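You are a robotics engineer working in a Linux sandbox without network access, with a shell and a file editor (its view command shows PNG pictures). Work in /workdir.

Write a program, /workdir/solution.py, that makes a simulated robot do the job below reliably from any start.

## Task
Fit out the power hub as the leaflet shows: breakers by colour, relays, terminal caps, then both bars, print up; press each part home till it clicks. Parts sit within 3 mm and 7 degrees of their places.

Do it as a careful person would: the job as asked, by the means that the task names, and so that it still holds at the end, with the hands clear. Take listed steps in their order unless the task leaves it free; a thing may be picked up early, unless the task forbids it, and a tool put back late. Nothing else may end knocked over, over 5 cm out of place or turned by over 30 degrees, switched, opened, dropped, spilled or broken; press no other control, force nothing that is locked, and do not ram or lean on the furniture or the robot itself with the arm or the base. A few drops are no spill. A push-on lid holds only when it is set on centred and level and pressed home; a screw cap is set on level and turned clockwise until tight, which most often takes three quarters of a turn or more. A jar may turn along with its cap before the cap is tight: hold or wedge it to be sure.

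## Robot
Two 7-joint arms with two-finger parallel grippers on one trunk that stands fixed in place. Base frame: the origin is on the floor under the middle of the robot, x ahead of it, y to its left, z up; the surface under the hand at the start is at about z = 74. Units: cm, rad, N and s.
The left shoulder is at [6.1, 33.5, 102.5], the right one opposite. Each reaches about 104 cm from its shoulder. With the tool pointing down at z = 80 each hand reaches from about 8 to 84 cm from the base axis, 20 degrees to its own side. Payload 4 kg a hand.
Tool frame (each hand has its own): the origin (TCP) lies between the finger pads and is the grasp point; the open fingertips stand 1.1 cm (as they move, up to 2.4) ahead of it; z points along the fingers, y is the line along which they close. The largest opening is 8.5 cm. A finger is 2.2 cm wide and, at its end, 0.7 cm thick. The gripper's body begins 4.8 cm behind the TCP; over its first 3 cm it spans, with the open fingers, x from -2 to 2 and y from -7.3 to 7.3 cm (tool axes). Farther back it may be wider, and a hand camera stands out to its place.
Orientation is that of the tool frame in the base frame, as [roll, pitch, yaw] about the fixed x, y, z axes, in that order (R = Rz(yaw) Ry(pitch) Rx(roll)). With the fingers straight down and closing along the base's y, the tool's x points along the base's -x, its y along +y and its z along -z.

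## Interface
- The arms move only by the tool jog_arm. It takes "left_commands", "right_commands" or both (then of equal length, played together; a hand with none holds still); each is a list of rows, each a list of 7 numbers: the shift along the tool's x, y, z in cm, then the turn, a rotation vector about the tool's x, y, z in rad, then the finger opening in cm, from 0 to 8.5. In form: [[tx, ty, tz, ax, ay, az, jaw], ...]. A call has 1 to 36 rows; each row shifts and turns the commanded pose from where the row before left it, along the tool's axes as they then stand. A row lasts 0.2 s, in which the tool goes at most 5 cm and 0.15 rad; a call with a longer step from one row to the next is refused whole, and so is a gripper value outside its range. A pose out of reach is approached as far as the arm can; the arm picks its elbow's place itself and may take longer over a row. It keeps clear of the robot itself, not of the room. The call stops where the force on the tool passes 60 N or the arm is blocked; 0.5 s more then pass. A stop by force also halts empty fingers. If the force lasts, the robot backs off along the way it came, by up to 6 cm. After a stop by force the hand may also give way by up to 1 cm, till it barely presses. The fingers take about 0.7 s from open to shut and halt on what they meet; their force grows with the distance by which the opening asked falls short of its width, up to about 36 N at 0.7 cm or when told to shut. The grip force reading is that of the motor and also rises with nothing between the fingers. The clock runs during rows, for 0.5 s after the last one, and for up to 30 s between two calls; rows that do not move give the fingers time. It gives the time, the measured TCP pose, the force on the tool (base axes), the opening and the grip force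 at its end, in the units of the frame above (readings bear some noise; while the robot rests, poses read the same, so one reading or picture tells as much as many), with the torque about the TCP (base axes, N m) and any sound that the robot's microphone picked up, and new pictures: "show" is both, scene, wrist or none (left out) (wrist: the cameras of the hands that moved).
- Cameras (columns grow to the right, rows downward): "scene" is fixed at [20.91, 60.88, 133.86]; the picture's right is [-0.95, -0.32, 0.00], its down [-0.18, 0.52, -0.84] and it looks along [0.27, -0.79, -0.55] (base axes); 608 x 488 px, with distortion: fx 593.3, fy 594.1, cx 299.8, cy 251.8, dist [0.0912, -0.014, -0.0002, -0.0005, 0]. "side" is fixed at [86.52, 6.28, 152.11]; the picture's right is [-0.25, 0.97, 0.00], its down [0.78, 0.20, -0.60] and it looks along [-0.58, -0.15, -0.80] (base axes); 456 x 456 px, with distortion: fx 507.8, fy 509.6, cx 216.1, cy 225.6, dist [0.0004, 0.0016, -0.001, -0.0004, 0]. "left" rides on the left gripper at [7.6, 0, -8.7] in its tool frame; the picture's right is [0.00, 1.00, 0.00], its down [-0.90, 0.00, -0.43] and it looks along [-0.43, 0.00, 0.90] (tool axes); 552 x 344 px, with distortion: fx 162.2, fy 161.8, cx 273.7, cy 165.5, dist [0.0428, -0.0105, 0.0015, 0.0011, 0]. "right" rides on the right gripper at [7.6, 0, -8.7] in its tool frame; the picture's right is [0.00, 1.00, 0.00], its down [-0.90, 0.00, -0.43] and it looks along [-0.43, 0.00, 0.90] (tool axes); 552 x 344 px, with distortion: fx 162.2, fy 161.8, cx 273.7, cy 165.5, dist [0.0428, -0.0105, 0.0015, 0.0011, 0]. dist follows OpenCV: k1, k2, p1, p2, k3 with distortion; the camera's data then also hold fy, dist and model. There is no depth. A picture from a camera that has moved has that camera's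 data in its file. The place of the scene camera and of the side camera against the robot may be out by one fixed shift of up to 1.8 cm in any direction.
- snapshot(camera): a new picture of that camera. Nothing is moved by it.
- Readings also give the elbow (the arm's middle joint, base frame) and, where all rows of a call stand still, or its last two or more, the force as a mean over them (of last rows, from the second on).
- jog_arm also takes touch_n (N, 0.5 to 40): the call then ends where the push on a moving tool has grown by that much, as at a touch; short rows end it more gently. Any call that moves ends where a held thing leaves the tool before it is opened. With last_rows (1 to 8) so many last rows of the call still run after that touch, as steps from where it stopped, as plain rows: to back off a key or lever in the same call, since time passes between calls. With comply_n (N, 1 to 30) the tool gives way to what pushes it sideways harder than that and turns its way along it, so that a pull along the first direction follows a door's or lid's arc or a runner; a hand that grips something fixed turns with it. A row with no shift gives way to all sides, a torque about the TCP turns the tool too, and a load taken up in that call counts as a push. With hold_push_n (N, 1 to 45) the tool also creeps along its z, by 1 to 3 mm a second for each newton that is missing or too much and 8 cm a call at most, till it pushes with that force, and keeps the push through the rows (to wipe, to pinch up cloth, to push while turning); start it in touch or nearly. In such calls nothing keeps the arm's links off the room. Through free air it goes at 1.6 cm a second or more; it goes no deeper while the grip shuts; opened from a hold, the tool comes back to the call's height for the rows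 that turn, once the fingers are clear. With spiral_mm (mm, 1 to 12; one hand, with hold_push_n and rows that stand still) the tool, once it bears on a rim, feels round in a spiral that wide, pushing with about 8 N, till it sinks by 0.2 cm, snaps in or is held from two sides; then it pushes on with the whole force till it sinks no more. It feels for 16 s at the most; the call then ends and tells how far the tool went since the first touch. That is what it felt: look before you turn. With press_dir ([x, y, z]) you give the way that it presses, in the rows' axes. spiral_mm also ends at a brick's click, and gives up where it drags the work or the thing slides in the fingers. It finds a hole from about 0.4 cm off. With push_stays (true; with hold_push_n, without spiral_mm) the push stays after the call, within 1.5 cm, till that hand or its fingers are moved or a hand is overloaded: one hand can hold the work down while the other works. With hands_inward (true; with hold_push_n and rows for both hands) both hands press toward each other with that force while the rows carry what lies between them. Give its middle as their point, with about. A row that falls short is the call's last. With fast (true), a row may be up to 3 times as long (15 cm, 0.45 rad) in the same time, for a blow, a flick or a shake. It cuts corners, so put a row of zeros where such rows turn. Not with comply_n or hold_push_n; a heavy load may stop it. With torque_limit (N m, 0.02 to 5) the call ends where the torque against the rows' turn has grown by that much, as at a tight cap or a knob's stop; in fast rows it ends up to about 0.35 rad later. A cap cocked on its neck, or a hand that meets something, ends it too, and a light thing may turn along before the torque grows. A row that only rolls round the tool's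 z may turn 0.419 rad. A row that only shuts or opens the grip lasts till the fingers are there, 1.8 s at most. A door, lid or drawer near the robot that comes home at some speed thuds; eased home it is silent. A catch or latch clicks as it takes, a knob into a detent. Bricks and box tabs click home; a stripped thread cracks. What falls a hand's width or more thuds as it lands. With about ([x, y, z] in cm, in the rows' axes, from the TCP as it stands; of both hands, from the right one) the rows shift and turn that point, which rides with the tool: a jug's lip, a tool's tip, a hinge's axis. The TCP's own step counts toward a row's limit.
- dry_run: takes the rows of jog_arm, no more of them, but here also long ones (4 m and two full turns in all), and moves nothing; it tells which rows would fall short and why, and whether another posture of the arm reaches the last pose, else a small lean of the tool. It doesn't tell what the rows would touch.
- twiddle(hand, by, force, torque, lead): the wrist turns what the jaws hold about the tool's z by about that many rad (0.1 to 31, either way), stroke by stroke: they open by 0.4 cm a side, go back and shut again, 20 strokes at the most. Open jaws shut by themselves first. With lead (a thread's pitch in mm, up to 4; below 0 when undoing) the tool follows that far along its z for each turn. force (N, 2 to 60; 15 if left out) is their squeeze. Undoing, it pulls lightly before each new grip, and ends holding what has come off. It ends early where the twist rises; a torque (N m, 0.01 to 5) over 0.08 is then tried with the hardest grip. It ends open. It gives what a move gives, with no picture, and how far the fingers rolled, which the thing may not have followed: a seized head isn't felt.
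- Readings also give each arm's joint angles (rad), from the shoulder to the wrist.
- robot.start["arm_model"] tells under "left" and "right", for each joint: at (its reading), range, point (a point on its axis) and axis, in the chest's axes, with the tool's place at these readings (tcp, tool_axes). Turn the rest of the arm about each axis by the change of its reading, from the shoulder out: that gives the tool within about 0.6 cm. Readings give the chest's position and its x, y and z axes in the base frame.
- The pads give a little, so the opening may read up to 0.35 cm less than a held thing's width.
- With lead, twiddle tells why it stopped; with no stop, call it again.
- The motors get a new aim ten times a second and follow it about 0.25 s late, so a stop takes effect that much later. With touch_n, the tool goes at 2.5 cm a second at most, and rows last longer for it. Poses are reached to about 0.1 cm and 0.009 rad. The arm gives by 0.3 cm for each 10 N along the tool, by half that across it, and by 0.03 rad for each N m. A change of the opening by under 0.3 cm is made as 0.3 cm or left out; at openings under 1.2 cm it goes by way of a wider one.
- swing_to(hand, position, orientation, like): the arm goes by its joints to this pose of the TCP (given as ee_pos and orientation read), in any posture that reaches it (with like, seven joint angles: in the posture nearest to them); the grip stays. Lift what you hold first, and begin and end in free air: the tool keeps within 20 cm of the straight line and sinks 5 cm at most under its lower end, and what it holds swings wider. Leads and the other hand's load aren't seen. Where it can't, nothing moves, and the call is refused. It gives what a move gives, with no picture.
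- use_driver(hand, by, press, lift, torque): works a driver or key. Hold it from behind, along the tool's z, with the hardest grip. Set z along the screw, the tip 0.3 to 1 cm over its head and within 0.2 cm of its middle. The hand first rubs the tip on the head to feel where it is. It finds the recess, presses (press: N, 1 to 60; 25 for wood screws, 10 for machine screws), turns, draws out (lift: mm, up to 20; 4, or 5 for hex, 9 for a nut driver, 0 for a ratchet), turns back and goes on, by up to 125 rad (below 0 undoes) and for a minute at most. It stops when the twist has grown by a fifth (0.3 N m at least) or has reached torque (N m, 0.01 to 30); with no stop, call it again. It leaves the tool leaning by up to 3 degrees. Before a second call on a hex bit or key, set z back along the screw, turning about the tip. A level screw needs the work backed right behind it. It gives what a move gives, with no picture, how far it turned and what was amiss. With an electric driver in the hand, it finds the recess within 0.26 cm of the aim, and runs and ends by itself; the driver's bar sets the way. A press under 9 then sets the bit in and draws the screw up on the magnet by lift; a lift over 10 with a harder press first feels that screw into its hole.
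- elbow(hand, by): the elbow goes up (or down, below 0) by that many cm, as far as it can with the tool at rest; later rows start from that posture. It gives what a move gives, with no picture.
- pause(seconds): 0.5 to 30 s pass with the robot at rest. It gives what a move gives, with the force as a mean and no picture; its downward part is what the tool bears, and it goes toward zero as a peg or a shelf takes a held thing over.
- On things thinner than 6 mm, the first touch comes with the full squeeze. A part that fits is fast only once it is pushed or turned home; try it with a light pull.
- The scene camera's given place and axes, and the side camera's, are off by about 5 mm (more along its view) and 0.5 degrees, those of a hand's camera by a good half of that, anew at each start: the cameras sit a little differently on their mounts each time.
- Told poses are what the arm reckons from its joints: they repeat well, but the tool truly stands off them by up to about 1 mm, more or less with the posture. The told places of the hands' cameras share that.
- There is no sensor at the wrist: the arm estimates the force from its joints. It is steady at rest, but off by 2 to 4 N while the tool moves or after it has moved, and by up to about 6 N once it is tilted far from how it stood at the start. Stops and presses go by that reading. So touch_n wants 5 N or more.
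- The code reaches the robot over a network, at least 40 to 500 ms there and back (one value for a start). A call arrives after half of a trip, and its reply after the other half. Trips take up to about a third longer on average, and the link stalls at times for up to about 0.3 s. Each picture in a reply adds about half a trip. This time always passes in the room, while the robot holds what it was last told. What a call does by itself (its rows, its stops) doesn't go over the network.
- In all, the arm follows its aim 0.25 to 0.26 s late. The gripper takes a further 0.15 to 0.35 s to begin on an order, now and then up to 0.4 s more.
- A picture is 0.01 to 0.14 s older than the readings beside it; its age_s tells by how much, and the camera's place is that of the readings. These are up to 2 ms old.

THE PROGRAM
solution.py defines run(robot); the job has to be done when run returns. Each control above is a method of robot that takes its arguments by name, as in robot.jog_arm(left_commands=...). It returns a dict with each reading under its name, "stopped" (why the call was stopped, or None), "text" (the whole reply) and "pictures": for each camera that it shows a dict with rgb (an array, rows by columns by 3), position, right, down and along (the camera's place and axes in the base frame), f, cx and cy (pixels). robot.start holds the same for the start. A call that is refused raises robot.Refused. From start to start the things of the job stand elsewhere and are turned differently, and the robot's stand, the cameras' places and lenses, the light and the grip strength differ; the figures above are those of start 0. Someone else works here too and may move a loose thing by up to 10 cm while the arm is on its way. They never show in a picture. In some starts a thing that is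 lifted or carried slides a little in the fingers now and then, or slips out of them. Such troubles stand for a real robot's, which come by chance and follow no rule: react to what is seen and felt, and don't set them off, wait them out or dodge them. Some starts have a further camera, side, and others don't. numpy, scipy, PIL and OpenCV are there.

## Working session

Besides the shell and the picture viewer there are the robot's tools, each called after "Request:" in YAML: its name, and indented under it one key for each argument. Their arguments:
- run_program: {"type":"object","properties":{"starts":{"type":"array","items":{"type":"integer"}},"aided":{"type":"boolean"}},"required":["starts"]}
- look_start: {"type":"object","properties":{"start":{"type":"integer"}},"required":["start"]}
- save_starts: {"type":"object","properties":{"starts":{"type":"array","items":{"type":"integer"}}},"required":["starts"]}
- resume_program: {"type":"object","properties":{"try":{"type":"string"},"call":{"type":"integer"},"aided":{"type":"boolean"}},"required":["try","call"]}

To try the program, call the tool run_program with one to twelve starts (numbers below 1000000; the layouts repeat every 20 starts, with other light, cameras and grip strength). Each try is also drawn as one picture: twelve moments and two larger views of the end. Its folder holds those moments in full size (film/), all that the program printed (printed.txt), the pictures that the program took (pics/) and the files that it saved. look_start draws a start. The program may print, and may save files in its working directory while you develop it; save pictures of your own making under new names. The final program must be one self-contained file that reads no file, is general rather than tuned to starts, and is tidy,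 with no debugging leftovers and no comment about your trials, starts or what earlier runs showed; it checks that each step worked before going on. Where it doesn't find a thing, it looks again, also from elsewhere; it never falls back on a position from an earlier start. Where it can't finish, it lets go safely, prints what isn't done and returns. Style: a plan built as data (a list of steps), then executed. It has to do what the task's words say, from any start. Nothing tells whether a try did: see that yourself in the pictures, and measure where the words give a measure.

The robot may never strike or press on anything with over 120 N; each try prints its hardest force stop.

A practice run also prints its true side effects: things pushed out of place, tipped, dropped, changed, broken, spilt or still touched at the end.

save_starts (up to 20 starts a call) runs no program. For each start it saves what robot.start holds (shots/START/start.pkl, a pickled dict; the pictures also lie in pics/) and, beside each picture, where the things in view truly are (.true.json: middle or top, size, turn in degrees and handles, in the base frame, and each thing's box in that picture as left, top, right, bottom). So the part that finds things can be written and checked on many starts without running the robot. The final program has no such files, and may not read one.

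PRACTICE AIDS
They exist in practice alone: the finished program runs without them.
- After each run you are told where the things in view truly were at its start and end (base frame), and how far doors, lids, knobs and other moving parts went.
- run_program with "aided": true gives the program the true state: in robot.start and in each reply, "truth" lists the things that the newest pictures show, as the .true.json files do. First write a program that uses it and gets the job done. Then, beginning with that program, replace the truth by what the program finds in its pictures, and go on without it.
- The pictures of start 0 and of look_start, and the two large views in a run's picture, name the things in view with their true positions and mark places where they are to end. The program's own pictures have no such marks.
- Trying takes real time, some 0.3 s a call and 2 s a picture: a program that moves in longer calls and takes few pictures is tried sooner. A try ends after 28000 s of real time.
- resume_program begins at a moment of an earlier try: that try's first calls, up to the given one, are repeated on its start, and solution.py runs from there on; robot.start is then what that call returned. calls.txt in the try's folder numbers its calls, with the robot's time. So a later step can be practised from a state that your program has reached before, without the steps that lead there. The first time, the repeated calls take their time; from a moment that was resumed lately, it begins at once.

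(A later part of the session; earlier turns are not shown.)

View /workdir/v/a.png

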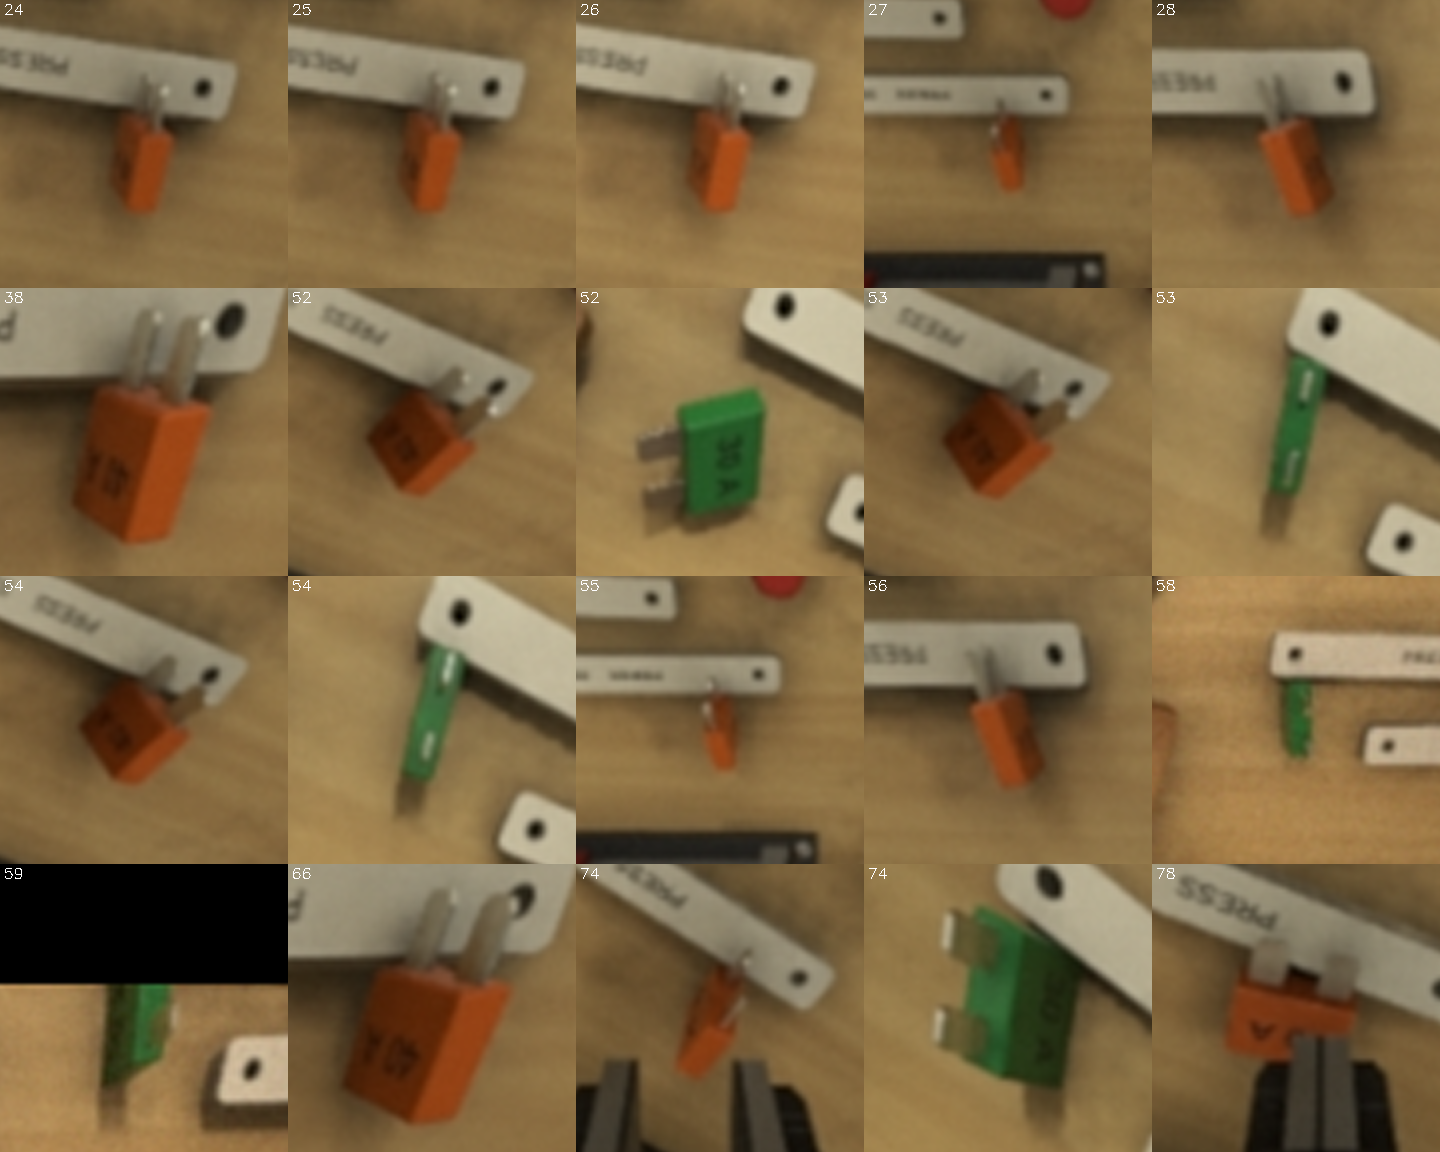

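Request:
run_program:
  starts: [6,7,10,11,12,14,19,0,2,24,44,21]
  aided: true

```text
start 6: the program ran to its end; ended at 605 s after 281 calls; force stops 0; side effects: none; picture: runs/012_start6/film.png
truly, at the start (base frame, cm): relay middle [65.0, 19.6, 76.5], turned -7.0 degrees; relay middle [65.7, -20.1, 76.5], turned 4.0 degrees; orange breaker middle [55.4, 20.8, 76.4], turned -7.0 degrees; green breaker middle [48.1, -21.2, 76.4], turned 4.0 degrees; orange breaker middle [43.5, 22.2, 76.4], turned -7.0 degrees; yellow breaker middle [56.1, -20.7, 76.4], turned 4.0 degrees; green breaker middle [44.1, -21.5, 76.4], turned 4.0 degrees; yellow breaker middle [47.5, 21.8, 76.4], turned -7.0 degrees; orange breaker middle [60.1, -20.5, 76.4], turned 4.0 degrees; green breaker middle [51.5, 21.3, 76.4], turned -7.0 degrees; orange breaker middle [59.4, 20.3, 76.4], turned -7.0 degrees; yellow breaker middle [52.1, -21.0, 76.4], turned 4.0 degrees; black terminal cap middle [41.3, -12.7, 75.0], turned 64.0 degrees; retaining bar middle [45.6, -4.7, 74.5], turned -87.0 degrees; red terminal cap middle [39.7, -7.0, 75.0], turned 61.0 degrees; retaining bar middle [52.0, 0.2, 74.5], turned -93.0 degrees
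truly, at the end (base frame, cm): relay middle [65.5, 5.2, 77.9], turned -90.0 degrees; relay middle [59.5, 5.2, 77.9], turned -90.0 degrees; orange breaker middle [59.5, -4.8, 77.7], turned -90.0 degrees; green breaker middle [65.5, -4.8, 77.7], turned 90.0 degrees; orange breaker middle [59.5, 0.0, 77.7], turned -90.0 degrees; yellow breaker middle [59.5, -7.2, 77.7], turned 89.0 degrees; green breaker middle [59.5, -9.6, 77.7], turned 89.0 degrees; yellow breaker middle [65.5, 0.0, 77.7], turned -89.0 degrees; orange breaker middle [65.5, -7.2, 77.7], turned 90.0 degrees; green breaker middle [59.5, -2.4, 77.7], turned -90.0 degrees; orange breaker middle [65.5, -2.4, 77.7], turned -90.0 degrees; yellow breaker middle [65.5, -9.6, 77.7], turned 90.0 degrees; black terminal cap middle [59.5, 9.3, 78.2], turned 125.0 degrees; retaining bar middle [65.5, -4.8, 80.0], turned -90.0 degrees; red terminal cap middle [65.5, 9.3, 78.2], turned 114.0 degrees; retaining bar middle [59.5, -4.8, 80.0], turned -90.0 degrees
The hub is fitted out.
 calls 281 clock 604.6

start 7: the program ran to its end; ended at 567 s after 276 calls; force stops 0; side effects: none; picture: runs/012_start7/film.png
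truly, at the start (base frame, cm): relay middle [64.9, 16.6, 76.5], turned 6.0 degrees; relay middle [65.4, -25.0, 76.5], turned -1.0 degrees; orange breaker middle [55.4, 15.6, 76.4], turned 6.0 degrees; green breaker middle [47.8, -24.8, 76.4], turned -1.0 degrees; orange breaker middle [43.4, 14.4, 76.4], turned 6.0 degrees; yellow breaker middle [55.8, -24.9, 76.4], turned -1.0 degrees; green breaker middle [43.8, -24.7, 76.4], turned -1.0 degrees; yellow breaker middle [47.4, 14.8, 76.4], turned 6.0 degrees; orange breaker middle [59.8, -24.9, 76.4], turned -1.0 degrees; green breaker middle [51.4, 15.2, 76.4], turned 6.0 degrees; orange breaker middle [59.3, 16.0, 76.4], turned 6.0 degrees; yellow breaker middle [51.8, -24.8, 76.4], turned -1.0 degrees; black terminal cap middle [37.3, -9.3, 75.0], turned -145.0 degrees; retaining bar middle [43.4, -9.8, 74.5], turned -106.0 degrees; red terminal cap middle [40.2, 2.0, 75.0], turned -62.0 degrees; retaining bar middle [49.4, -3.4, 74.5], turned -84.0 degrees
truly, at the end (base frame, cm): relay middle [59.5, 0.2, 77.9], turned 90.0 degrees; relay middle [65.5, 0.2, 77.9], turned -90.0 degrees; orange breaker middle [59.5, -9.8, 77.7], turned -90.0 degrees; green breaker middle [65.5, -9.8, 77.7], turned 90.0 degrees; orange breaker middle [65.5, -7.4, 77.7], turned -90.0 degrees; yellow breaker middle [65.5, -14.6, 77.7], turned 90.0 degrees; green breaker middle [59.5, -14.6, 77.7], turned 90.0 degrees; yellow breaker middle [65.5, -5.0, 77.7], turned -90.0 degrees; orange breaker middle [65.5, -12.2, 77.7], turned 90.0 degrees; green breaker middle [59.5, -7.4, 77.7], turned -91.0 degrees; orange breaker middle [59.5, -5.0, 77.7], turned -90.0 degrees; yellow breaker middle [59.5, -12.2, 77.7], turned 90.0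 degrees; black terminal cap middle [59.5, 4.3, 78.2], turned -85.0 degrees; retaining bar middle [65.5, -9.8, 80.0], turned -90.0 degrees; red terminal cap middle [65.5, 4.3, 78.2], turned -2.0 degrees; retaining bar middle [59.5, -9.8, 80.0], turned -90.0 degrees
The hub is fitted out.
 calls 276 clock 566.8

start 10: the program ran to its end; ended at 223 s after 105 calls; force stops 0; side effects: hub holder right tipped; hub breaker is still touched; picture: runs/012_start10/film.png
truly, at the start (base frame, cm): relay middle [59.5, 25.9, 76.5], turned 19.0 degrees; relay middle [57.1, -19.9, 76.5], turned 5.0 degrees; orange breaker middle [50.4, 22.8, 76.4], turned 19.0 degrees; green breaker middle [39.6, -21.6, 76.4], turned 5.0 degrees; orange breaker middle [39.1, 18.9, 76.4], turned 19.0 degrees; yellow breaker middle [47.5, -20.8, 76.4], turned 5.0 degrees; green breaker middle [35.6, -22.0, 76.4], turned 5.0 degrees; yellow breaker middle [42.9, 20.2, 76.4], turned 19.0 degrees; orange breaker middle [51.5, -20.4, 76.4], turned 5.0 degrees; green breaker middle [46.6, 21.5, 76.4], turned 19.0 degrees; orange breaker middle [54.2, 24.1, 76.4], turned 19.0 degrees; yellow breaker middle [43.5, -21.2, 76.4], turned 5.0 degrees; black terminal cap middle [29.6, -16.0, 75.0], turned 9.0 degrees; retaining bar middle [31.3, 2.0, 74.5], turned -98.0 degrees; red terminal cap middle [29.9, 17.4, 75.0], turned -76.0 degrees; retaining bar middle [39.7, -7.8, 74.5], turned -81.0 degrees
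truly, at the end (base frame, cm): relay middle [59.5, 25.9, 76.6], turned 19.0 degrees; relay middle [35.1, 17.7, 75.9], turned 105.0 degrees; orange breaker middle [49.5, 0.0, 77.7], turned -90.0 degrees; green breaker middle [42.0, -8.2, 74.9], turned -172.0 degrees; orange breaker middle [39.1, 18.9, 76.4], turned 19.0 degrees; yellow breaker middle [49.5, -7.2, 77.7], turned 90.0 degrees; green breaker middle [51.9, -10.0, 79.1], turned 85.0 degrees; yellow breaker middle [55.6, 0.0, 85.2], turned -90.0 degrees; orange breaker middle [54.7, 5.6, 77.6], turned -1.0 degrees; green breaker middle [49.5, -2.4, 77.7], turned -90.0 degrees; orange breaker middle [49.5, -4.8, 77.7], turned -90.0 degrees; yellow breaker middle [33.7, 2.5, 74.8], turned 38.0 degrees; black terminal cap middle [29.6, -16.0, 75.0], turned 9.0 degrees; retaining bar middle [31.1, 2.1, 74.5], turned -98.0 degrees; red terminal cap middle [29.9, 17.4, 75.0], turned -76.0 degrees; retaining bar middle [39.6, -7.9, 74.5], turned -82.0 degrees
  NO CLICK
Could not fit the yellow breaker at 1.0 in the far row: the left arm fell short of its goal
 calls 105 clock 222.6

start 11: the program ran to its end; ended at 522 s after 270 calls; force stops 0; side effects: none; picture: runs/012_start11/film.png
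truly, at the start (base frame, cm): relay middle [64.2, 24.2, 76.5], turned -5.0 degrees; relay middle [56.3, -18.6, 76.5], turned -3.0 degrees; orange breaker middle [54.7, 25.0, 76.4], turned -5.0 degrees; green breaker middle [38.7, -17.5, 76.4], turned -3.0 degrees; orange breaker middle [42.7, 26.0, 76.4], turned -5.0 degrees; yellow breaker middle [46.7, -18.0, 76.4], turned -3.0 degrees; green breaker middle [34.7, -17.3, 76.4], turned -3.0 degrees; yellow breaker middle [46.7, 25.7, 76.4], turned -5.0 degrees; orange breaker middle [50.7, -18.3, 76.4], turned -3.0 degrees; green breaker middle [50.7, 25.4, 76.4], turned -5.0 degrees; orange breaker middle [58.6, 24.7, 76.4], turned -5.0 degrees; yellow breaker middle [42.7, -17.8, 76.4], turned -3.0 degrees; black terminal cap middle [39.6, -9.3, 75.0], turned 130.0 degrees; retaining bar middle [35.6, 6.2, 74.5], turned -91.0 degrees; red terminal cap middle [43.7, 17.6, 75.0], turned 84.0 degrees; retaining bar middle [44.8, 0.4, 74.5], turned -90.0 degrees
truly, at the end (base frame, cm): relay middle [54.5, 10.2, 77.9], turned -90.0 degrees; relay middle [60.5, 10.2, 77.9], turned -90.0 degrees; orange breaker middle [54.5, 0.2, 77.7], turned -89.0 degrees; green breaker middle [60.5, 0.2, 77.7], turned 90.0 degrees; orange breaker middle [60.5, 2.6, 77.7], turned -89.0 degrees; yellow breaker middle [54.5, -2.2, 77.7], turned 90.0 degrees; green breaker middle [54.5, -4.6, 77.7], turned 90.0 degrees; yellow breaker middle [60.5, 5.0, 77.7], turned -89.0 degrees; orange breaker middle [60.5, -2.2, 77.7], turned 90.0 degrees; green breaker middle [54.5, 2.6, 77.7], turned -89.0 degrees; orange breaker middle [54.5, 5.0, 77.7], turned -89.0 degrees; yellow breaker middle [60.5, -4.6, 77.7], turned 90.0 degrees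; black terminal cap middle [54.5, 14.3, 78.2], turned -171.0 degrees; retaining bar middle [60.5, 0.2, 80.0], turned -90.0 degrees; red terminal cap middle [60.5, 14.3, 78.2], turned 143.0 degrees; retaining bar middle [54.5, 0.2, 80.0], turned -90.0 degrees
The hub is fitted out.
 calls 270 clock 522.4

start 12: the program ran to its end; ended at 411 s after 199 calls; force stops 0; side effects: none; picture: runs/012_start12/film.png
truly, at the start (base frame, cm): relay middle [59.0, 16.7, 76.5], turned 2.0 degrees; relay middle [61.7, -26.3, 76.5], turned -2.0 degrees; orange breaker middle [49.4, 16.5, 76.4], turned 2.0 degrees; green breaker middle [44.1, -25.7, 76.4], turned -2.0 degrees; orange breaker middle [37.4, 16.1, 76.4], turned 2.0 degrees; yellow breaker middle [52.1, -26.0, 76.4], turned -2.0 degrees; green breaker middle [40.1, -25.5, 76.4], turned -2.0 degrees; yellow breaker middle [41.4, 16.2, 76.4], turned 2.0 degrees; orange breaker middle [56.1, -26.1, 76.4], turned -2.0 degrees; green breaker middle [45.4, 16.3, 76.4], turned 2.0 degrees; orange breaker middle [53.4, 16.6, 76.4], turned 2.0 degrees; yellow breaker middle [48.1, -25.8, 76.4], turned -2.0 degrees; black terminal cap middle [46.9, 2.0, 75.0], turned 27.0 degrees; retaining bar middle [35.7, 3.9, 74.5], turned -86.0 degrees; red terminal cap middle [43.9, 9.7, 75.0], turned 117.0 degrees; retaining bar middle [40.1, -10.5, 74.5], turned 86.0 degrees
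truly, at the end (base frame, cm): relay middle [49.9, 25.1, 75.3], turned 152.0 degrees; relay middle [61.8, -26.4, 76.6], turned -2.0 degrees; orange breaker middle [60.5, -7.4, 77.7], turned -90.0 degrees; green breaker middle [60.5, -9.8, 77.7], turned 90.0 degrees; orange breaker middle [54.5, -9.8, 77.7], turned -90.0 degrees; yellow breaker middle [54.5, -12.2, 77.7], turned 90.0 degrees; green breaker middle [54.5, -14.6, 77.7], turned 91.0 degrees; yellow breaker middle [60.5, -5.0, 77.7], turned -90.0 degrees; orange breaker middle [60.5, -12.2, 77.7], turned 91.0 degrees; green breaker middle [54.5, -7.4, 77.7], turned -90.0 degrees; orange breaker middle [54.5, -5.0, 77.7], turned -90.0 degrees; yellow breaker middle [60.5, -14.6, 77.7], turned 90.0 degrees; black terminal cap middle [46.9, 2.0, 75.0], turned 27.0 degrees; retaining bar middle [35.7, 3.9, 74.5], turned -86.0 degrees; red terminal cap middle [43.9, 9.7, 75.0], turned 117.0 degrees; retaining bar middle [40.1, -10.5, 74.5], turned 86.0 degrees
Could not fit the blue relay at 6.2 in the far row: the left arm was stopped: stopped in row 4 (left hand): the held thing left the tool; the commanded pose is
Could not fit the blue relay at 6.2 in the far row: the fingers closed to 0.0 cm instead of 2.6
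Could not fit the blue relay at 6.2 in the far row: the fingers closed to 0.0 cm instead of 2.6
 calls 199 clock 410.7

start 14: the program ran to its end; ended at 586 s after 286 calls; force stops 0; side effects: none; picture: runs/012_start14/film.png
truly, at the start (base frame, cm): relay middle [70.1, 11.4, 76.5], turned -2.0 degrees; relay middle [62.0, -28.5, 76.5], turned -8.0 degrees; orange breaker middle [60.5, 11.7, 76.4], turned -2.0 degrees; green breaker middle [44.6, -26.1, 76.4], turned -8.0 degrees; orange breaker middle [48.5, 12.2, 76.4], turned -2.0 degrees; yellow breaker middle [52.5, -27.2, 76.4], turned -8.0 degrees; green breaker middle [40.6, -25.5, 76.4], turned -8.0 degrees; yellow breaker middle [52.5, 12.1, 76.4], turned -2.0 degrees; orange breaker middle [56.5, -27.7, 76.4], turned -8.0 degrees; green breaker middle [56.5, 11.9, 76.4], turned -2.0 degrees; orange breaker middle [64.5, 11.6, 76.4], turned -2.0 degrees; yellow breaker middle [48.6, -26.6, 76.4], turned -8.0 degrees; black terminal cap middle [39.3, -13.0, 75.0], turned 122.0 degrees; retaining bar middle [41.6, 1.5, 74.5], turned -108.0 degrees; red terminal cap middle [51.2, 5.4, 75.0], turned 106.0 degrees; retaining bar middle [49.2, -7.0, 74.5], turned -96.0 degrees
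truly, at the end (base frame, cm): relay middle [59.5, 0.2, 77.9], turned 90.0 degrees; relay middle [65.5, 0.2, 77.9], turned -90.0 degrees; orange breaker middle [59.5, -9.8, 77.7], turned -90.0 degrees; green breaker middle [59.5, -14.6, 77.7], turned 90.0 degrees; orange breaker middle [65.5, -12.2, 77.7], turned 90.0 degrees; yellow breaker middle [59.5, -12.2, 77.7], turned 90.0 degrees; green breaker middle [65.5, -9.8, 77.7], turned 90.0 degrees; yellow breaker middle [65.5, -14.6, 77.7], turned 90.0 degrees; orange breaker middle [65.5, -7.4, 77.7], turned 90.0 degrees; green breaker middle [59.5, -7.4, 77.7], turned -91.0 degrees; orange breaker middle [59.5, -5.0, 77.7], turned -90.0 degrees; yellow breaker middle [65.5, -5.0, 77.7], turned 90.0 degrees; black terminal cap middle [59.5, 4.3, 78.2], turned 33.0 degrees; retaining bar middle [65.5, -9.8, 80.0], turned -90.0 degrees; red terminal cap middle [65.5, 4.3, 78.2], turned 18.0 degrees; retaining bar middle [59.5, -9.8, 80.0], turned -90.0 degrees
Could not fit the red cap at 10.3 in the far row: the red part isn't where it was
The hub is fitted out.
 calls 286 clock 586.3

start 19: the program ran to its end; ended at 470 s after 249 calls; force stops 0; side effects: hub relay left is still touched; picture: runs/012_start19/film.png
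truly, at the start (base frame, cm): relay middle [65.4, 22.9, 76.5], turned -25.0 degrees; relay middle [64.0, -15.7, 76.5], turned 4.0 degrees; orange breaker middle [56.7, 26.9, 76.4], turned -25.0 degrees; green breaker middle [46.4, -16.9, 76.4], turned 4.0 degrees; orange breaker middle [45.8, 31.9, 76.4], turned -25.0 degrees; yellow breaker middle [54.4, -16.4, 76.4], turned 4.0 degrees; green breaker middle [42.4, -17.2, 76.4], turned 4.0 degrees; yellow breaker middle [49.4, 30.3, 76.4], turned -25.0 degrees; orange breaker middle [58.4, -16.1, 76.4], turned 4.0 degrees; green breaker middle [53.1, 28.6, 76.4], turned -25.0 degrees; orange breaker middle [60.3, 25.3, 76.4], turned -25.0 degrees; yellow breaker middle [50.4, -16.6, 76.4], turned 4.0 degrees; black terminal cap middle [40.4, 1.5, 75.0], turned 96.0 degrees; retaining bar middle [44.1, 6.8, 74.5], turned -89.0 degrees; red terminal cap middle [39.5, 24.8, 75.0], turned -109.0 degrees; retaining bar middle [49.3, -0.3, 74.5], turned -97.0 degrees
truly, at the end (base frame, cm): relay middle [65.1, 10.3, 88.5], turned -90.0 degrees; relay middle [63.8, -15.7, 76.6], turned 4.0 degrees; orange breaker middle [59.5, 5.0, 77.7], turned -90.0 degrees; green breaker middle [65.5, 0.2, 77.7], turned 90.0 degrees; orange breaker middle [65.5, 2.6, 77.7], turned -90.0 degrees; yellow breaker middle [65.5, -4.6, 77.7], turned 90.0 degrees; green breaker middle [59.5, -4.6, 77.7], turned 89.0 degrees; yellow breaker middle [65.5, 5.0, 77.7], turned -90.0 degrees; orange breaker middle [65.5, -2.2, 77.7], turned 90.0 degrees; green breaker middle [59.5, 2.6, 77.7], turned -89.0 degrees; orange breaker middle [59.5, 0.2, 77.7], turned -90.0 degrees; yellow breaker middle [59.5, -2.2, 77.7], turned 90.0 degrees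; black terminal cap middle [40.4, 1.5, 75.0], turned 96.0 degrees; retaining bar middle [44.1, 6.8, 74.5], turned -89.0 degrees; red terminal cap middle [39.5, 24.8, 75.0], turned -109.0 degrees; retaining bar middle [49.3, -0.3, 74.5], turned -97.0 degrees
Could not fit the blue relay at 6.2 in the far row: the part didn't find its seat
 calls 249 clock 469.4

start 0: the program ran to its end; ended at 535 s after 267 calls; force stops 0; side effects: none; picture: runs/012_start0/film.png
truly, at the start (base frame, cm): relay middle [55.6, 17.1, 76.5], turned 1.0 degrees; relay middle [54.0, -27.3, 76.5], turned 0.0 degrees; orange breaker middle [46.0, 16.9, 76.4], turned 1.0 degrees; green breaker middle [36.4, -27.3, 76.4], turned 0.0 degrees; orange breaker middle [34.0, 16.7, 76.4], turned 1.0 degrees; yellow breaker middle [44.4, -27.3, 76.4], turned 0.0 degrees; green breaker middle [32.4, -27.3, 76.4], turned 0.0 degrees; yellow breaker middle [38.0, 16.8, 76.4], turned 1.0 degrees; orange breaker middle [48.4, -27.3, 76.4], turned 0.0 degrees; green breaker middle [42.0, 16.9, 76.4], turned 1.0 degrees; orange breaker middle [50.0, 17.0, 76.4], turned 1.0 degrees; yellow breaker middle [40.4, -27.3, 76.4], turned 0.0 degrees; black terminal cap middle [32.1, -16.9, 75.0], turned 157.0 degrees; retaining bar middle [33.6, -3.8, 74.5], turned -70.0 degrees; red terminal cap middle [35.6, 9.2, 75.0], turned -86.0 degrees; retaining bar middle [40.9, -8.6, 74.5], turned -97.0 degrees
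truly, at the end (base frame, cm): relay middle [55.5, 0.2, 77.9], turned 90.0 degrees; relay middle [49.5, 0.2, 77.9], turned 90.0 degrees; orange breaker middle [49.5, -9.8, 77.7], turned -90.0 degrees; green breaker middle [55.5, -9.8, 77.7], turned 90.0 degrees; orange breaker middle [49.5, -5.0, 77.7], turned -90.0 degrees; yellow breaker middle [55.5, -14.6, 77.7], turned 90.0 degrees; green breaker middle [49.5, -14.6, 77.7], turned 91.0 degrees; yellow breaker middle [55.5, -5.0, 77.7], turned -90.0 degrees; orange breaker middle [55.5, -12.2, 77.7], turned 90.0 degrees; green breaker middle [49.5, -7.4, 77.7], turned -91.0 degrees; orange breaker middle [55.5, -7.4, 77.7], turned -89.0 degrees; yellow breaker middle [49.5, -12.2, 77.7], turned 90.0 degrees; black terminal cap middle [49.5, 4.3, 78.2], turned 98.0 degrees; retaining bar middle [49.5, -9.8, 80.0], turned -90.0 degrees; red terminal cap middle [55.5, 4.3, 78.2], turned -149.0 degrees; retaining bar middle [55.5, -9.8, 80.0], turned -90.0 degrees
The hub is fitted out.
 calls 267 clock 535.0

start 2: the program ran to its end; ended at 612 s after 263 calls; force stops 0; side effects: none; picture: runs/012_start2/film.png
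truly, at the start (base frame, cm): relay middle [54.1, 15.8, 76.5], turned 5.0 degrees; relay middle [54.6, -27.0, 76.5], turned -1.0 degrees; orange breaker middle [44.6, 14.9, 76.4], turned 5.0 degrees; green breaker middle [37.0, -26.7, 76.4], turned -1.0 degrees; orange breaker middle [32.6, 13.8, 76.4], turned 5.0 degrees; yellow breaker middle [45.0, -26.8, 76.4], turned -1.0 degrees; green breaker middle [33.0, -26.6, 76.4], turned -1.0 degrees; yellow breaker middle [36.6, 14.2, 76.4], turned 5.0 degrees; orange breaker middle [49.0, -26.9, 76.4], turned -1.0 degrees; green breaker middle [40.6, 14.6, 76.4], turned 5.0 degrees; orange breaker middle [48.6, 15.3, 76.4], turned 5.0 degrees; yellow breaker middle [41.0, -26.8, 76.4], turned -1.0 degrees; black terminal cap middle [32.5, -19.5, 75.0], turned -44.0 degrees; retaining bar middle [31.5, -3.8, 74.5], turned -62.0 degrees; red terminal cap middle [36.3, 6.2, 75.0], turned -93.0 degrees; retaining bar middle [41.0, -4.2, 74.5], turned -98.0 degrees
truly, at the end (base frame, cm): relay middle [55.5, 0.2, 77.9], turned 90.0 degrees; relay middle [49.5, 0.2, 77.9], turned -90.0 degrees; orange breaker middle [49.5, -9.8, 77.7], turned -90.0 degrees; green breaker middle [49.5, -14.6, 77.7], turned 90.0 degrees; orange breaker middle [55.5, -7.4, 77.7], turned -90.0 degrees; yellow breaker middle [55.5, -14.6, 77.7], turned 90.0 degrees; green breaker middle [55.5, -9.8, 77.7], turned 90.0 degrees; yellow breaker middle [55.5, -5.0, 77.7], turned -90.0 degrees; orange breaker middle [55.5, -12.2, 77.7], turned 90.0 degrees; green breaker middle [49.5, -7.4, 77.7], turned -90.0 degrees; orange breaker middle [49.5, -5.0, 77.7], turned -90.0 degrees; yellow breaker middle [49.5, -12.2, 77.7], turned 90.0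 degrees; black terminal cap middle [49.5, 4.3, 78.2], turned -105.0 degrees; retaining bar middle [55.5, -9.8, 80.0], turned -90.0 degrees; red terminal cap middle [55.5, 4.3, 78.2], turned -154.0 degrees; retaining bar middle [49.5, -9.8, 80.0], turned -90.0 degrees
The hub is fitted out.
 calls 263 clock 611.7

start 24: the program ran to its end; ended at 562 s after 266 calls; force stops 0; side effects: none; picture: runs/012_start24/film.png
truly, at the start (base frame, cm): relay middle [52.1, 24.8, 76.5], turned -17.0 degrees; relay middle [57.6, -16.9, 76.5], turned -16.0 degrees; orange breaker middle [42.9, 27.5, 76.4], turned -17.0 degrees; green breaker middle [40.7, -12.0, 76.4], turned -16.0 degrees; orange breaker middle [31.4, 31.0, 76.4], turned -17.0 degrees; yellow breaker middle [48.4, -14.2, 76.4], turned -16.0 degrees; green breaker middle [36.9, -10.9, 76.4], turned -16.0 degrees; yellow breaker middle [35.2, 29.8, 76.4], turned -17.0 degrees; orange breaker middle [52.3, -15.3, 76.4], turned -16.0 degrees; green breaker middle [39.1, 28.7, 76.4], turned -17.0 degrees; orange breaker middle [46.7, 26.4, 76.4], turned -17.0 degrees; yellow breaker middle [44.6, -13.1, 76.4], turned -16.0 degrees; black terminal cap middle [29.7, -10.1, 75.0], turned -134.0 degrees; retaining bar middle [33.7, 3.5, 74.5], turned -91.0 degrees; red terminal cap middle [32.5, 15.9, 75.0], turned -82.0 degrees; retaining bar middle [37.2, 7.8, 74.5], turned 89.0 degrees
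truly, at the end (base frame, cm): relay middle [55.5, 10.2, 77.9], turned -90.0 degrees; relay middle [49.5, 10.2, 77.9], turned -90.0 degrees; orange breaker middle [55.5, 2.6, 77.7], turned -90.0 degrees; green breaker middle [49.5, -4.6, 77.7], turned 90.0 degrees; orange breaker middle [49.5, 5.0, 77.7], turned -90.0 degrees; yellow breaker middle [49.5, -2.2, 77.7], turned 90.0 degrees; green breaker middle [49.5, 2.6, 77.7], turned -90.0 degrees; yellow breaker middle [55.5, 5.0, 77.7], turned -90.0 degrees; orange breaker middle [55.5, -2.2, 77.7], turned 89.0 degrees; green breaker middle [55.5, 0.2, 77.7], turned -90.0 degrees; orange breaker middle [49.5, 0.2, 77.7], turned -90.0 degrees; yellow breaker middle [55.5, -4.6, 77.7], turned 90.0 degrees; black terminal cap middle [49.5, 14.3, 78.2], turned -71.0 degrees; retaining bar middle [49.5, 0.2, 80.0], turned -90.0 degrees; red terminal cap middle [55.5, 14.3, 78.2], turned -26.0 degrees; retaining bar middle [55.5, 0.2, 80.0], turned 90.0 degrees
The hub is fitted out.
 calls 266 clock 561.8

start 44: the program ran to its end; ended at 564 s after 259 calls; force stops 0; side effects: none; picture: runs/012_start44/film.png
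truly, at the start (base frame, cm): relay middle [52.1, 24.8, 76.5], turned -17.0 degrees; relay middle [57.6, -16.9, 76.5], turned -16.0 degrees; orange breaker middle [42.9, 27.5, 76.4], turned -17.0 degrees; green breaker middle [40.7, -12.0, 76.4], turned -16.0 degrees; orange breaker middle [31.4, 31.0, 76.4], turned -17.0 degrees; yellow breaker middle [48.4, -14.2, 76.4], turned -16.0 degrees; green breaker middle [36.9, -10.9, 76.4], turned -16.0 degrees; yellow breaker middle [35.2, 29.8, 76.4], turned -17.0 degrees; orange breaker middle [52.3, -15.3, 76.4], turned -16.0 degrees; green breaker middle [39.1, 28.7, 76.4], turned -17.0 degrees; orange breaker middle [46.7, 26.4, 76.4], turned -17.0 degrees; yellow breaker middle [44.6, -13.1, 76.4], turned -16.0 degrees; black terminal cap middle [29.7, -10.1, 75.0], turned -134.0 degrees; retaining bar middle [33.7, 3.5, 74.5], turned -91.0 degrees; red terminal cap middle [32.5, 15.9, 75.0], turned -82.0 degrees; retaining bar middle [37.2, 7.8, 74.5], turned 89.0 degrees
truly, at the end (base frame, cm): relay middle [55.5, 10.2, 77.9], turned -90.0 degrees; relay middle [49.5, 10.2, 77.9], turned -90.0 degrees; orange breaker middle [49.5, 0.2, 77.7], turned -90.0 degrees; green breaker middle [49.5, -4.6, 77.7], turned 90.0 degrees; orange breaker middle [49.5, 5.0, 77.7], turned -90.0 degrees; yellow breaker middle [49.5, -2.2, 77.7], turned 90.0 degrees; green breaker middle [55.5, 0.2, 77.7], turned -90.0 degrees; yellow breaker middle [55.5, 5.0, 77.7], turned -89.0 degrees; orange breaker middle [55.5, -2.2, 77.7], turned 90.0 degrees; green breaker middle [49.5, 2.6, 77.7], turned -89.0 degrees; orange breaker middle [55.5, 2.6, 77.7], turned -90.0 degrees; yellow breaker middle [55.5, -4.6, 77.7],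 turned 90.0 degrees; black terminal cap middle [49.5, 14.3, 78.2], turned -43.0 degrees; retaining bar middle [55.5, 0.2, 80.0], turned -90.0 degrees; red terminal cap middle [55.5, 14.3, 78.2], turned 8.0 degrees; retaining bar middle [49.5, 0.2, 80.0], turned 90.0 degrees
The hub is fitted out.
 calls 259 clock 563.5

start 21: the program ran to its end; ended at 577 s after 264 calls; force stops 0; side effects: none; picture: runs/012_start21/film.png
truly, at the start (base frame, cm): relay middle [56.0, 19.3, 76.5], turned -24.0 degrees; relay middle [55.9, -19.2, 76.5], turned 7.0 degrees; orange breaker middle [47.3, 23.2, 76.4], turned -24.0 degrees; green breaker middle [38.4, -21.2, 76.4], turned 7.0 degrees; orange breaker middle [36.3, 28.1, 76.4], turned -24.0 degrees; yellow breaker middle [46.3, -20.3, 76.4], turned 7.0 degrees; green breaker middle [34.4, -21.7, 76.4], turned 7.0 degrees; yellow breaker middle [40.0, 26.5, 76.4], turned -24.0 degrees; orange breaker middle [50.3, -19.9, 76.4], turned 7.0 degrees; green breaker middle [43.6, 24.8, 76.4], turned -24.0 degrees; orange breaker middle [50.9, 21.6, 76.4], turned -24.0 degrees; yellow breaker middle [42.4, -20.8, 76.4], turned 7.0 degrees; black terminal cap middle [30.1, -5.8, 75.0], turned 31.0 degrees; retaining bar middle [35.2, 0.1, 74.5], turned -98.0 degrees; red terminal cap middle [29.6, 1.0, 75.0], turned -83.0 degrees; retaining bar middle [42.2, -1.3, 74.5], turned -85.0 degrees
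truly, at the end (base frame, cm): relay middle [49.5, 5.2, 77.9], turned -90.0 degrees; relay middle [55.5, 5.2, 77.9], turned -90.0 degrees; orange breaker middle [49.5, -4.8, 77.7], turned -89.0 degrees; green breaker middle [49.5, -9.6, 77.7], turned 90.0 degrees; orange breaker middle [55.5, -2.4, 77.7], turned -90.0 degrees; yellow breaker middle [49.5, -7.2, 77.7], turned 89.0 degrees; green breaker middle [55.5, -4.8, 77.7], turned 90.0 degrees; yellow breaker middle [55.5, 0.0, 77.7], turned -90.0 degrees; orange breaker middle [55.5, -7.2, 77.7], turned 89.0 degrees; green breaker middle [49.5, -2.4, 77.7], turned -90.0 degrees; orange breaker middle [49.5, 0.0, 77.7], turned -90.0 degrees; yellow breaker middle [55.5, -9.6, 77.7], turned 91.0 degrees; black terminal cap middle [49.5, 9.3, 78.2], turned 95.0 degrees; retaining bar middle [49.5, -4.8, 80.0], turned -90.0 degrees; red terminal cap middle [55.5, 9.3, 78.2], turned -20.0 degrees; retaining bar middle [55.5, -4.8, 80.0], turned -90.0 degrees
Could not fit the white bar at -3.8 in the near row: the fingers closed to 0.0 cm instead of 1.6
The hub is fitted out.
 calls 264 clock 577.1
```

```bash
cd /workdir; for s in 10 12 19 21 14; do echo "#### $s"; grep -n -E "Could|NO CLICK|pop|SLID|MOVED|^    !|recover" runs/012_start$s/log.txt | cut -c1-200 | head -24; done; for s in 6 7 11 0 2 24 44; do echo "#### $s"; grep -n -E "Could|NO CLICK|pop|MOVED|^    !|recover" runs/012_start$s/log.txt | cut -c1-200;  grep -c SLID runs/012_start$s/log.txt; done
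```

```text
#### 10
36:    MOVED 81 relay [57.2, -20.4, 76.8] 4.0 tilt 5 tcp [ 35.61 -21.94  81.5 ]
37:    MOVED 81 green breaker [39.7, -21.6, 78.1] 4.0 tilt 5 tcp [ 35.61 -21.94  81.5 ]
38:    MOVED 81 orange breaker [51.6, -20.8, 77.1] 4.0 tilt 5 tcp [ 35.61 -21.94  81.5 ]
39:    MOVED 81 yellow breaker [43.6, -21.4, 77.7] 4.0 tilt 5 tcp [ 35.61 -21.94  81.5 ]
40:    SLID 82 green breaker [-2.3  -0.32 -0.65] tilt 64 yaw 82.0
41:    MOVED 82 relay [35.1, 17.7, 75.9] 105.0 tilt 0 tcp [49.73 -9.52 83.17]
42:    MOVED 82 green breaker [41.9, -8.2, 74.9] -172.0 tilt 75 tcp [49.73 -9.52 83.17]
43:    MOVED 82 orange breaker [54.7, 5.6, 77.6] -1.0 tilt 90 tcp [49.73 -9.52 83.17]
44:    MOVED 82 yellow breaker [33.7, 2.5, 74.8] 38.0 tilt 102 tcp [49.73 -9.52 83.17]
46:    SLID 83 green breaker [-0.04  0.09 -0.14] tilt 70 yaw 84.0
47:    SLID 85 green breaker [-0.04  0.07 -0.13] tilt 73 yaw 86.0
48:    SLID 86 green breaker [-0.02  0.   -0.3 ] tilt 83 yaw 87.0
50:    SLID 87 yellow breaker [2.4  2.65 1.78] tilt 0 yaw 90.0
52:    MOVED 91 green breaker [51.9, -9.8, 79.1] 86.0 tilt 108 tcp [49.71 -9.33 82.65]
54:  NO CLICK
58:Could not fit the yellow breaker at 1.0 in the far row: the left arm fell short of its goal
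59:recover 0.0 0.93
#### 12
24:    SLID 51 orange breaker [0.09 0.01 0.28] tilt 0 yaw -90.0
73:    ! 173 stopped in row 4 (left hand): the held thing left the tool; the commanded pose is now the measured one ['stopped in row 4 (left hand): the held thing left the tool; the commanded pose is 
74:    MOVED 173 relay [49.5, 25.7, 75.8] 151.0 tilt 86 tcp [59.01 15.69 87.  ]
75:Could not fit the blue relay at 6.2 in the far row: the left arm was stopped: stopped in row 4 (left hand): the held thing left the tool; the commanded pose is now the measured one
76:recover 0.0 0.0
77:    MOVED 175 relay [49.9, 25.1, 75.3] 152.0 tilt 90 tcp [59.   15.69 87.  ]
84:Could not fit the blue relay at 6.2 in the far row: the fingers closed to 0.0 cm instead of 2.6
85:recover 0.0 0.0
92:Could not fit the blue relay at 6.2 in the far row: the fingers closed to 0.0 cm instead of 2.6
#### 19
36:    SLID 82 green breaker [0.   0.04 0.33] tilt 1 yaw 89.0
49:    SLID 111 orange breaker [-0.04  0.06  0.48] tilt 1 yaw -90.0
74:    SLID 177 relay [0.03 0.11 0.38] tilt 1 yaw -90.0
107:Could not fit the blue relay at 6.2 in the far row: the part didn't find its seat
108:recover 0.0 2.6
#### 21
14:    MOVED 30 orange breaker [49.5, 0.0, 77.7] -90.0 tilt 0 tcp [ 4.951e+01 -6.000e-02  8.184e+01]
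45:    MOVED 99 yellow breaker [55.5, 0.0, 77.7] -90.0 tilt 0 tcp [5.545e+01 3.000e-02 8.186e+01]
104:    MOVED 237 retaining bar [35.1, -5.9, 74.5] -98.0 tilt 0 tcp [35.32  0.11 81.18]
106:    MOVED 238 retaining bar [35.0, -9.9, 74.5] -97.0 tilt 0 tcp [35.83 -0.61 78.86]
108:Could not fit the white bar at -3.8 in the near row: the fingers closed to 0.0 cm instead of 1.6
109:recover 0.0 0.0
#### 14
44:    MOVED 108 yellow breaker [65.5, -5.0, 77.7] 90.0 tilt 0 tcp [65.46 -4.99 81.77]
83:    SLID 202 relay [0.1  0.18 0.05] tilt 1 yaw 90.0
88:    MOVED 210 red terminal cap [48.9, 7.4, 75.0] 107.0 tilt 0 tcp [51.24  5.36 81.67]
90:Could not fit the red cap at 10.3 in the far row: the red part isn't where it was
91:recover 3.2 3.07
#### 6
4
#### 7
0
#### 11
62:    MOVED 150 orange breaker [60.5, -2.2, 77.7] 90.0 tilt 0 tcp [60.61 -2.35 81.83]
0
#### 0
0
#### 2
0
#### 24
21:    MOVED 43 green breaker [49.5, 2.6, 77.7] -90.0 tilt 0 tcp [49.48  2.41 81.8 ]
40:    MOVED 91 green breaker [49.5, -4.6, 77.7] 90.0 tilt 0 tcp [49.55 -4.47 81.78]
2
#### 44
1
```

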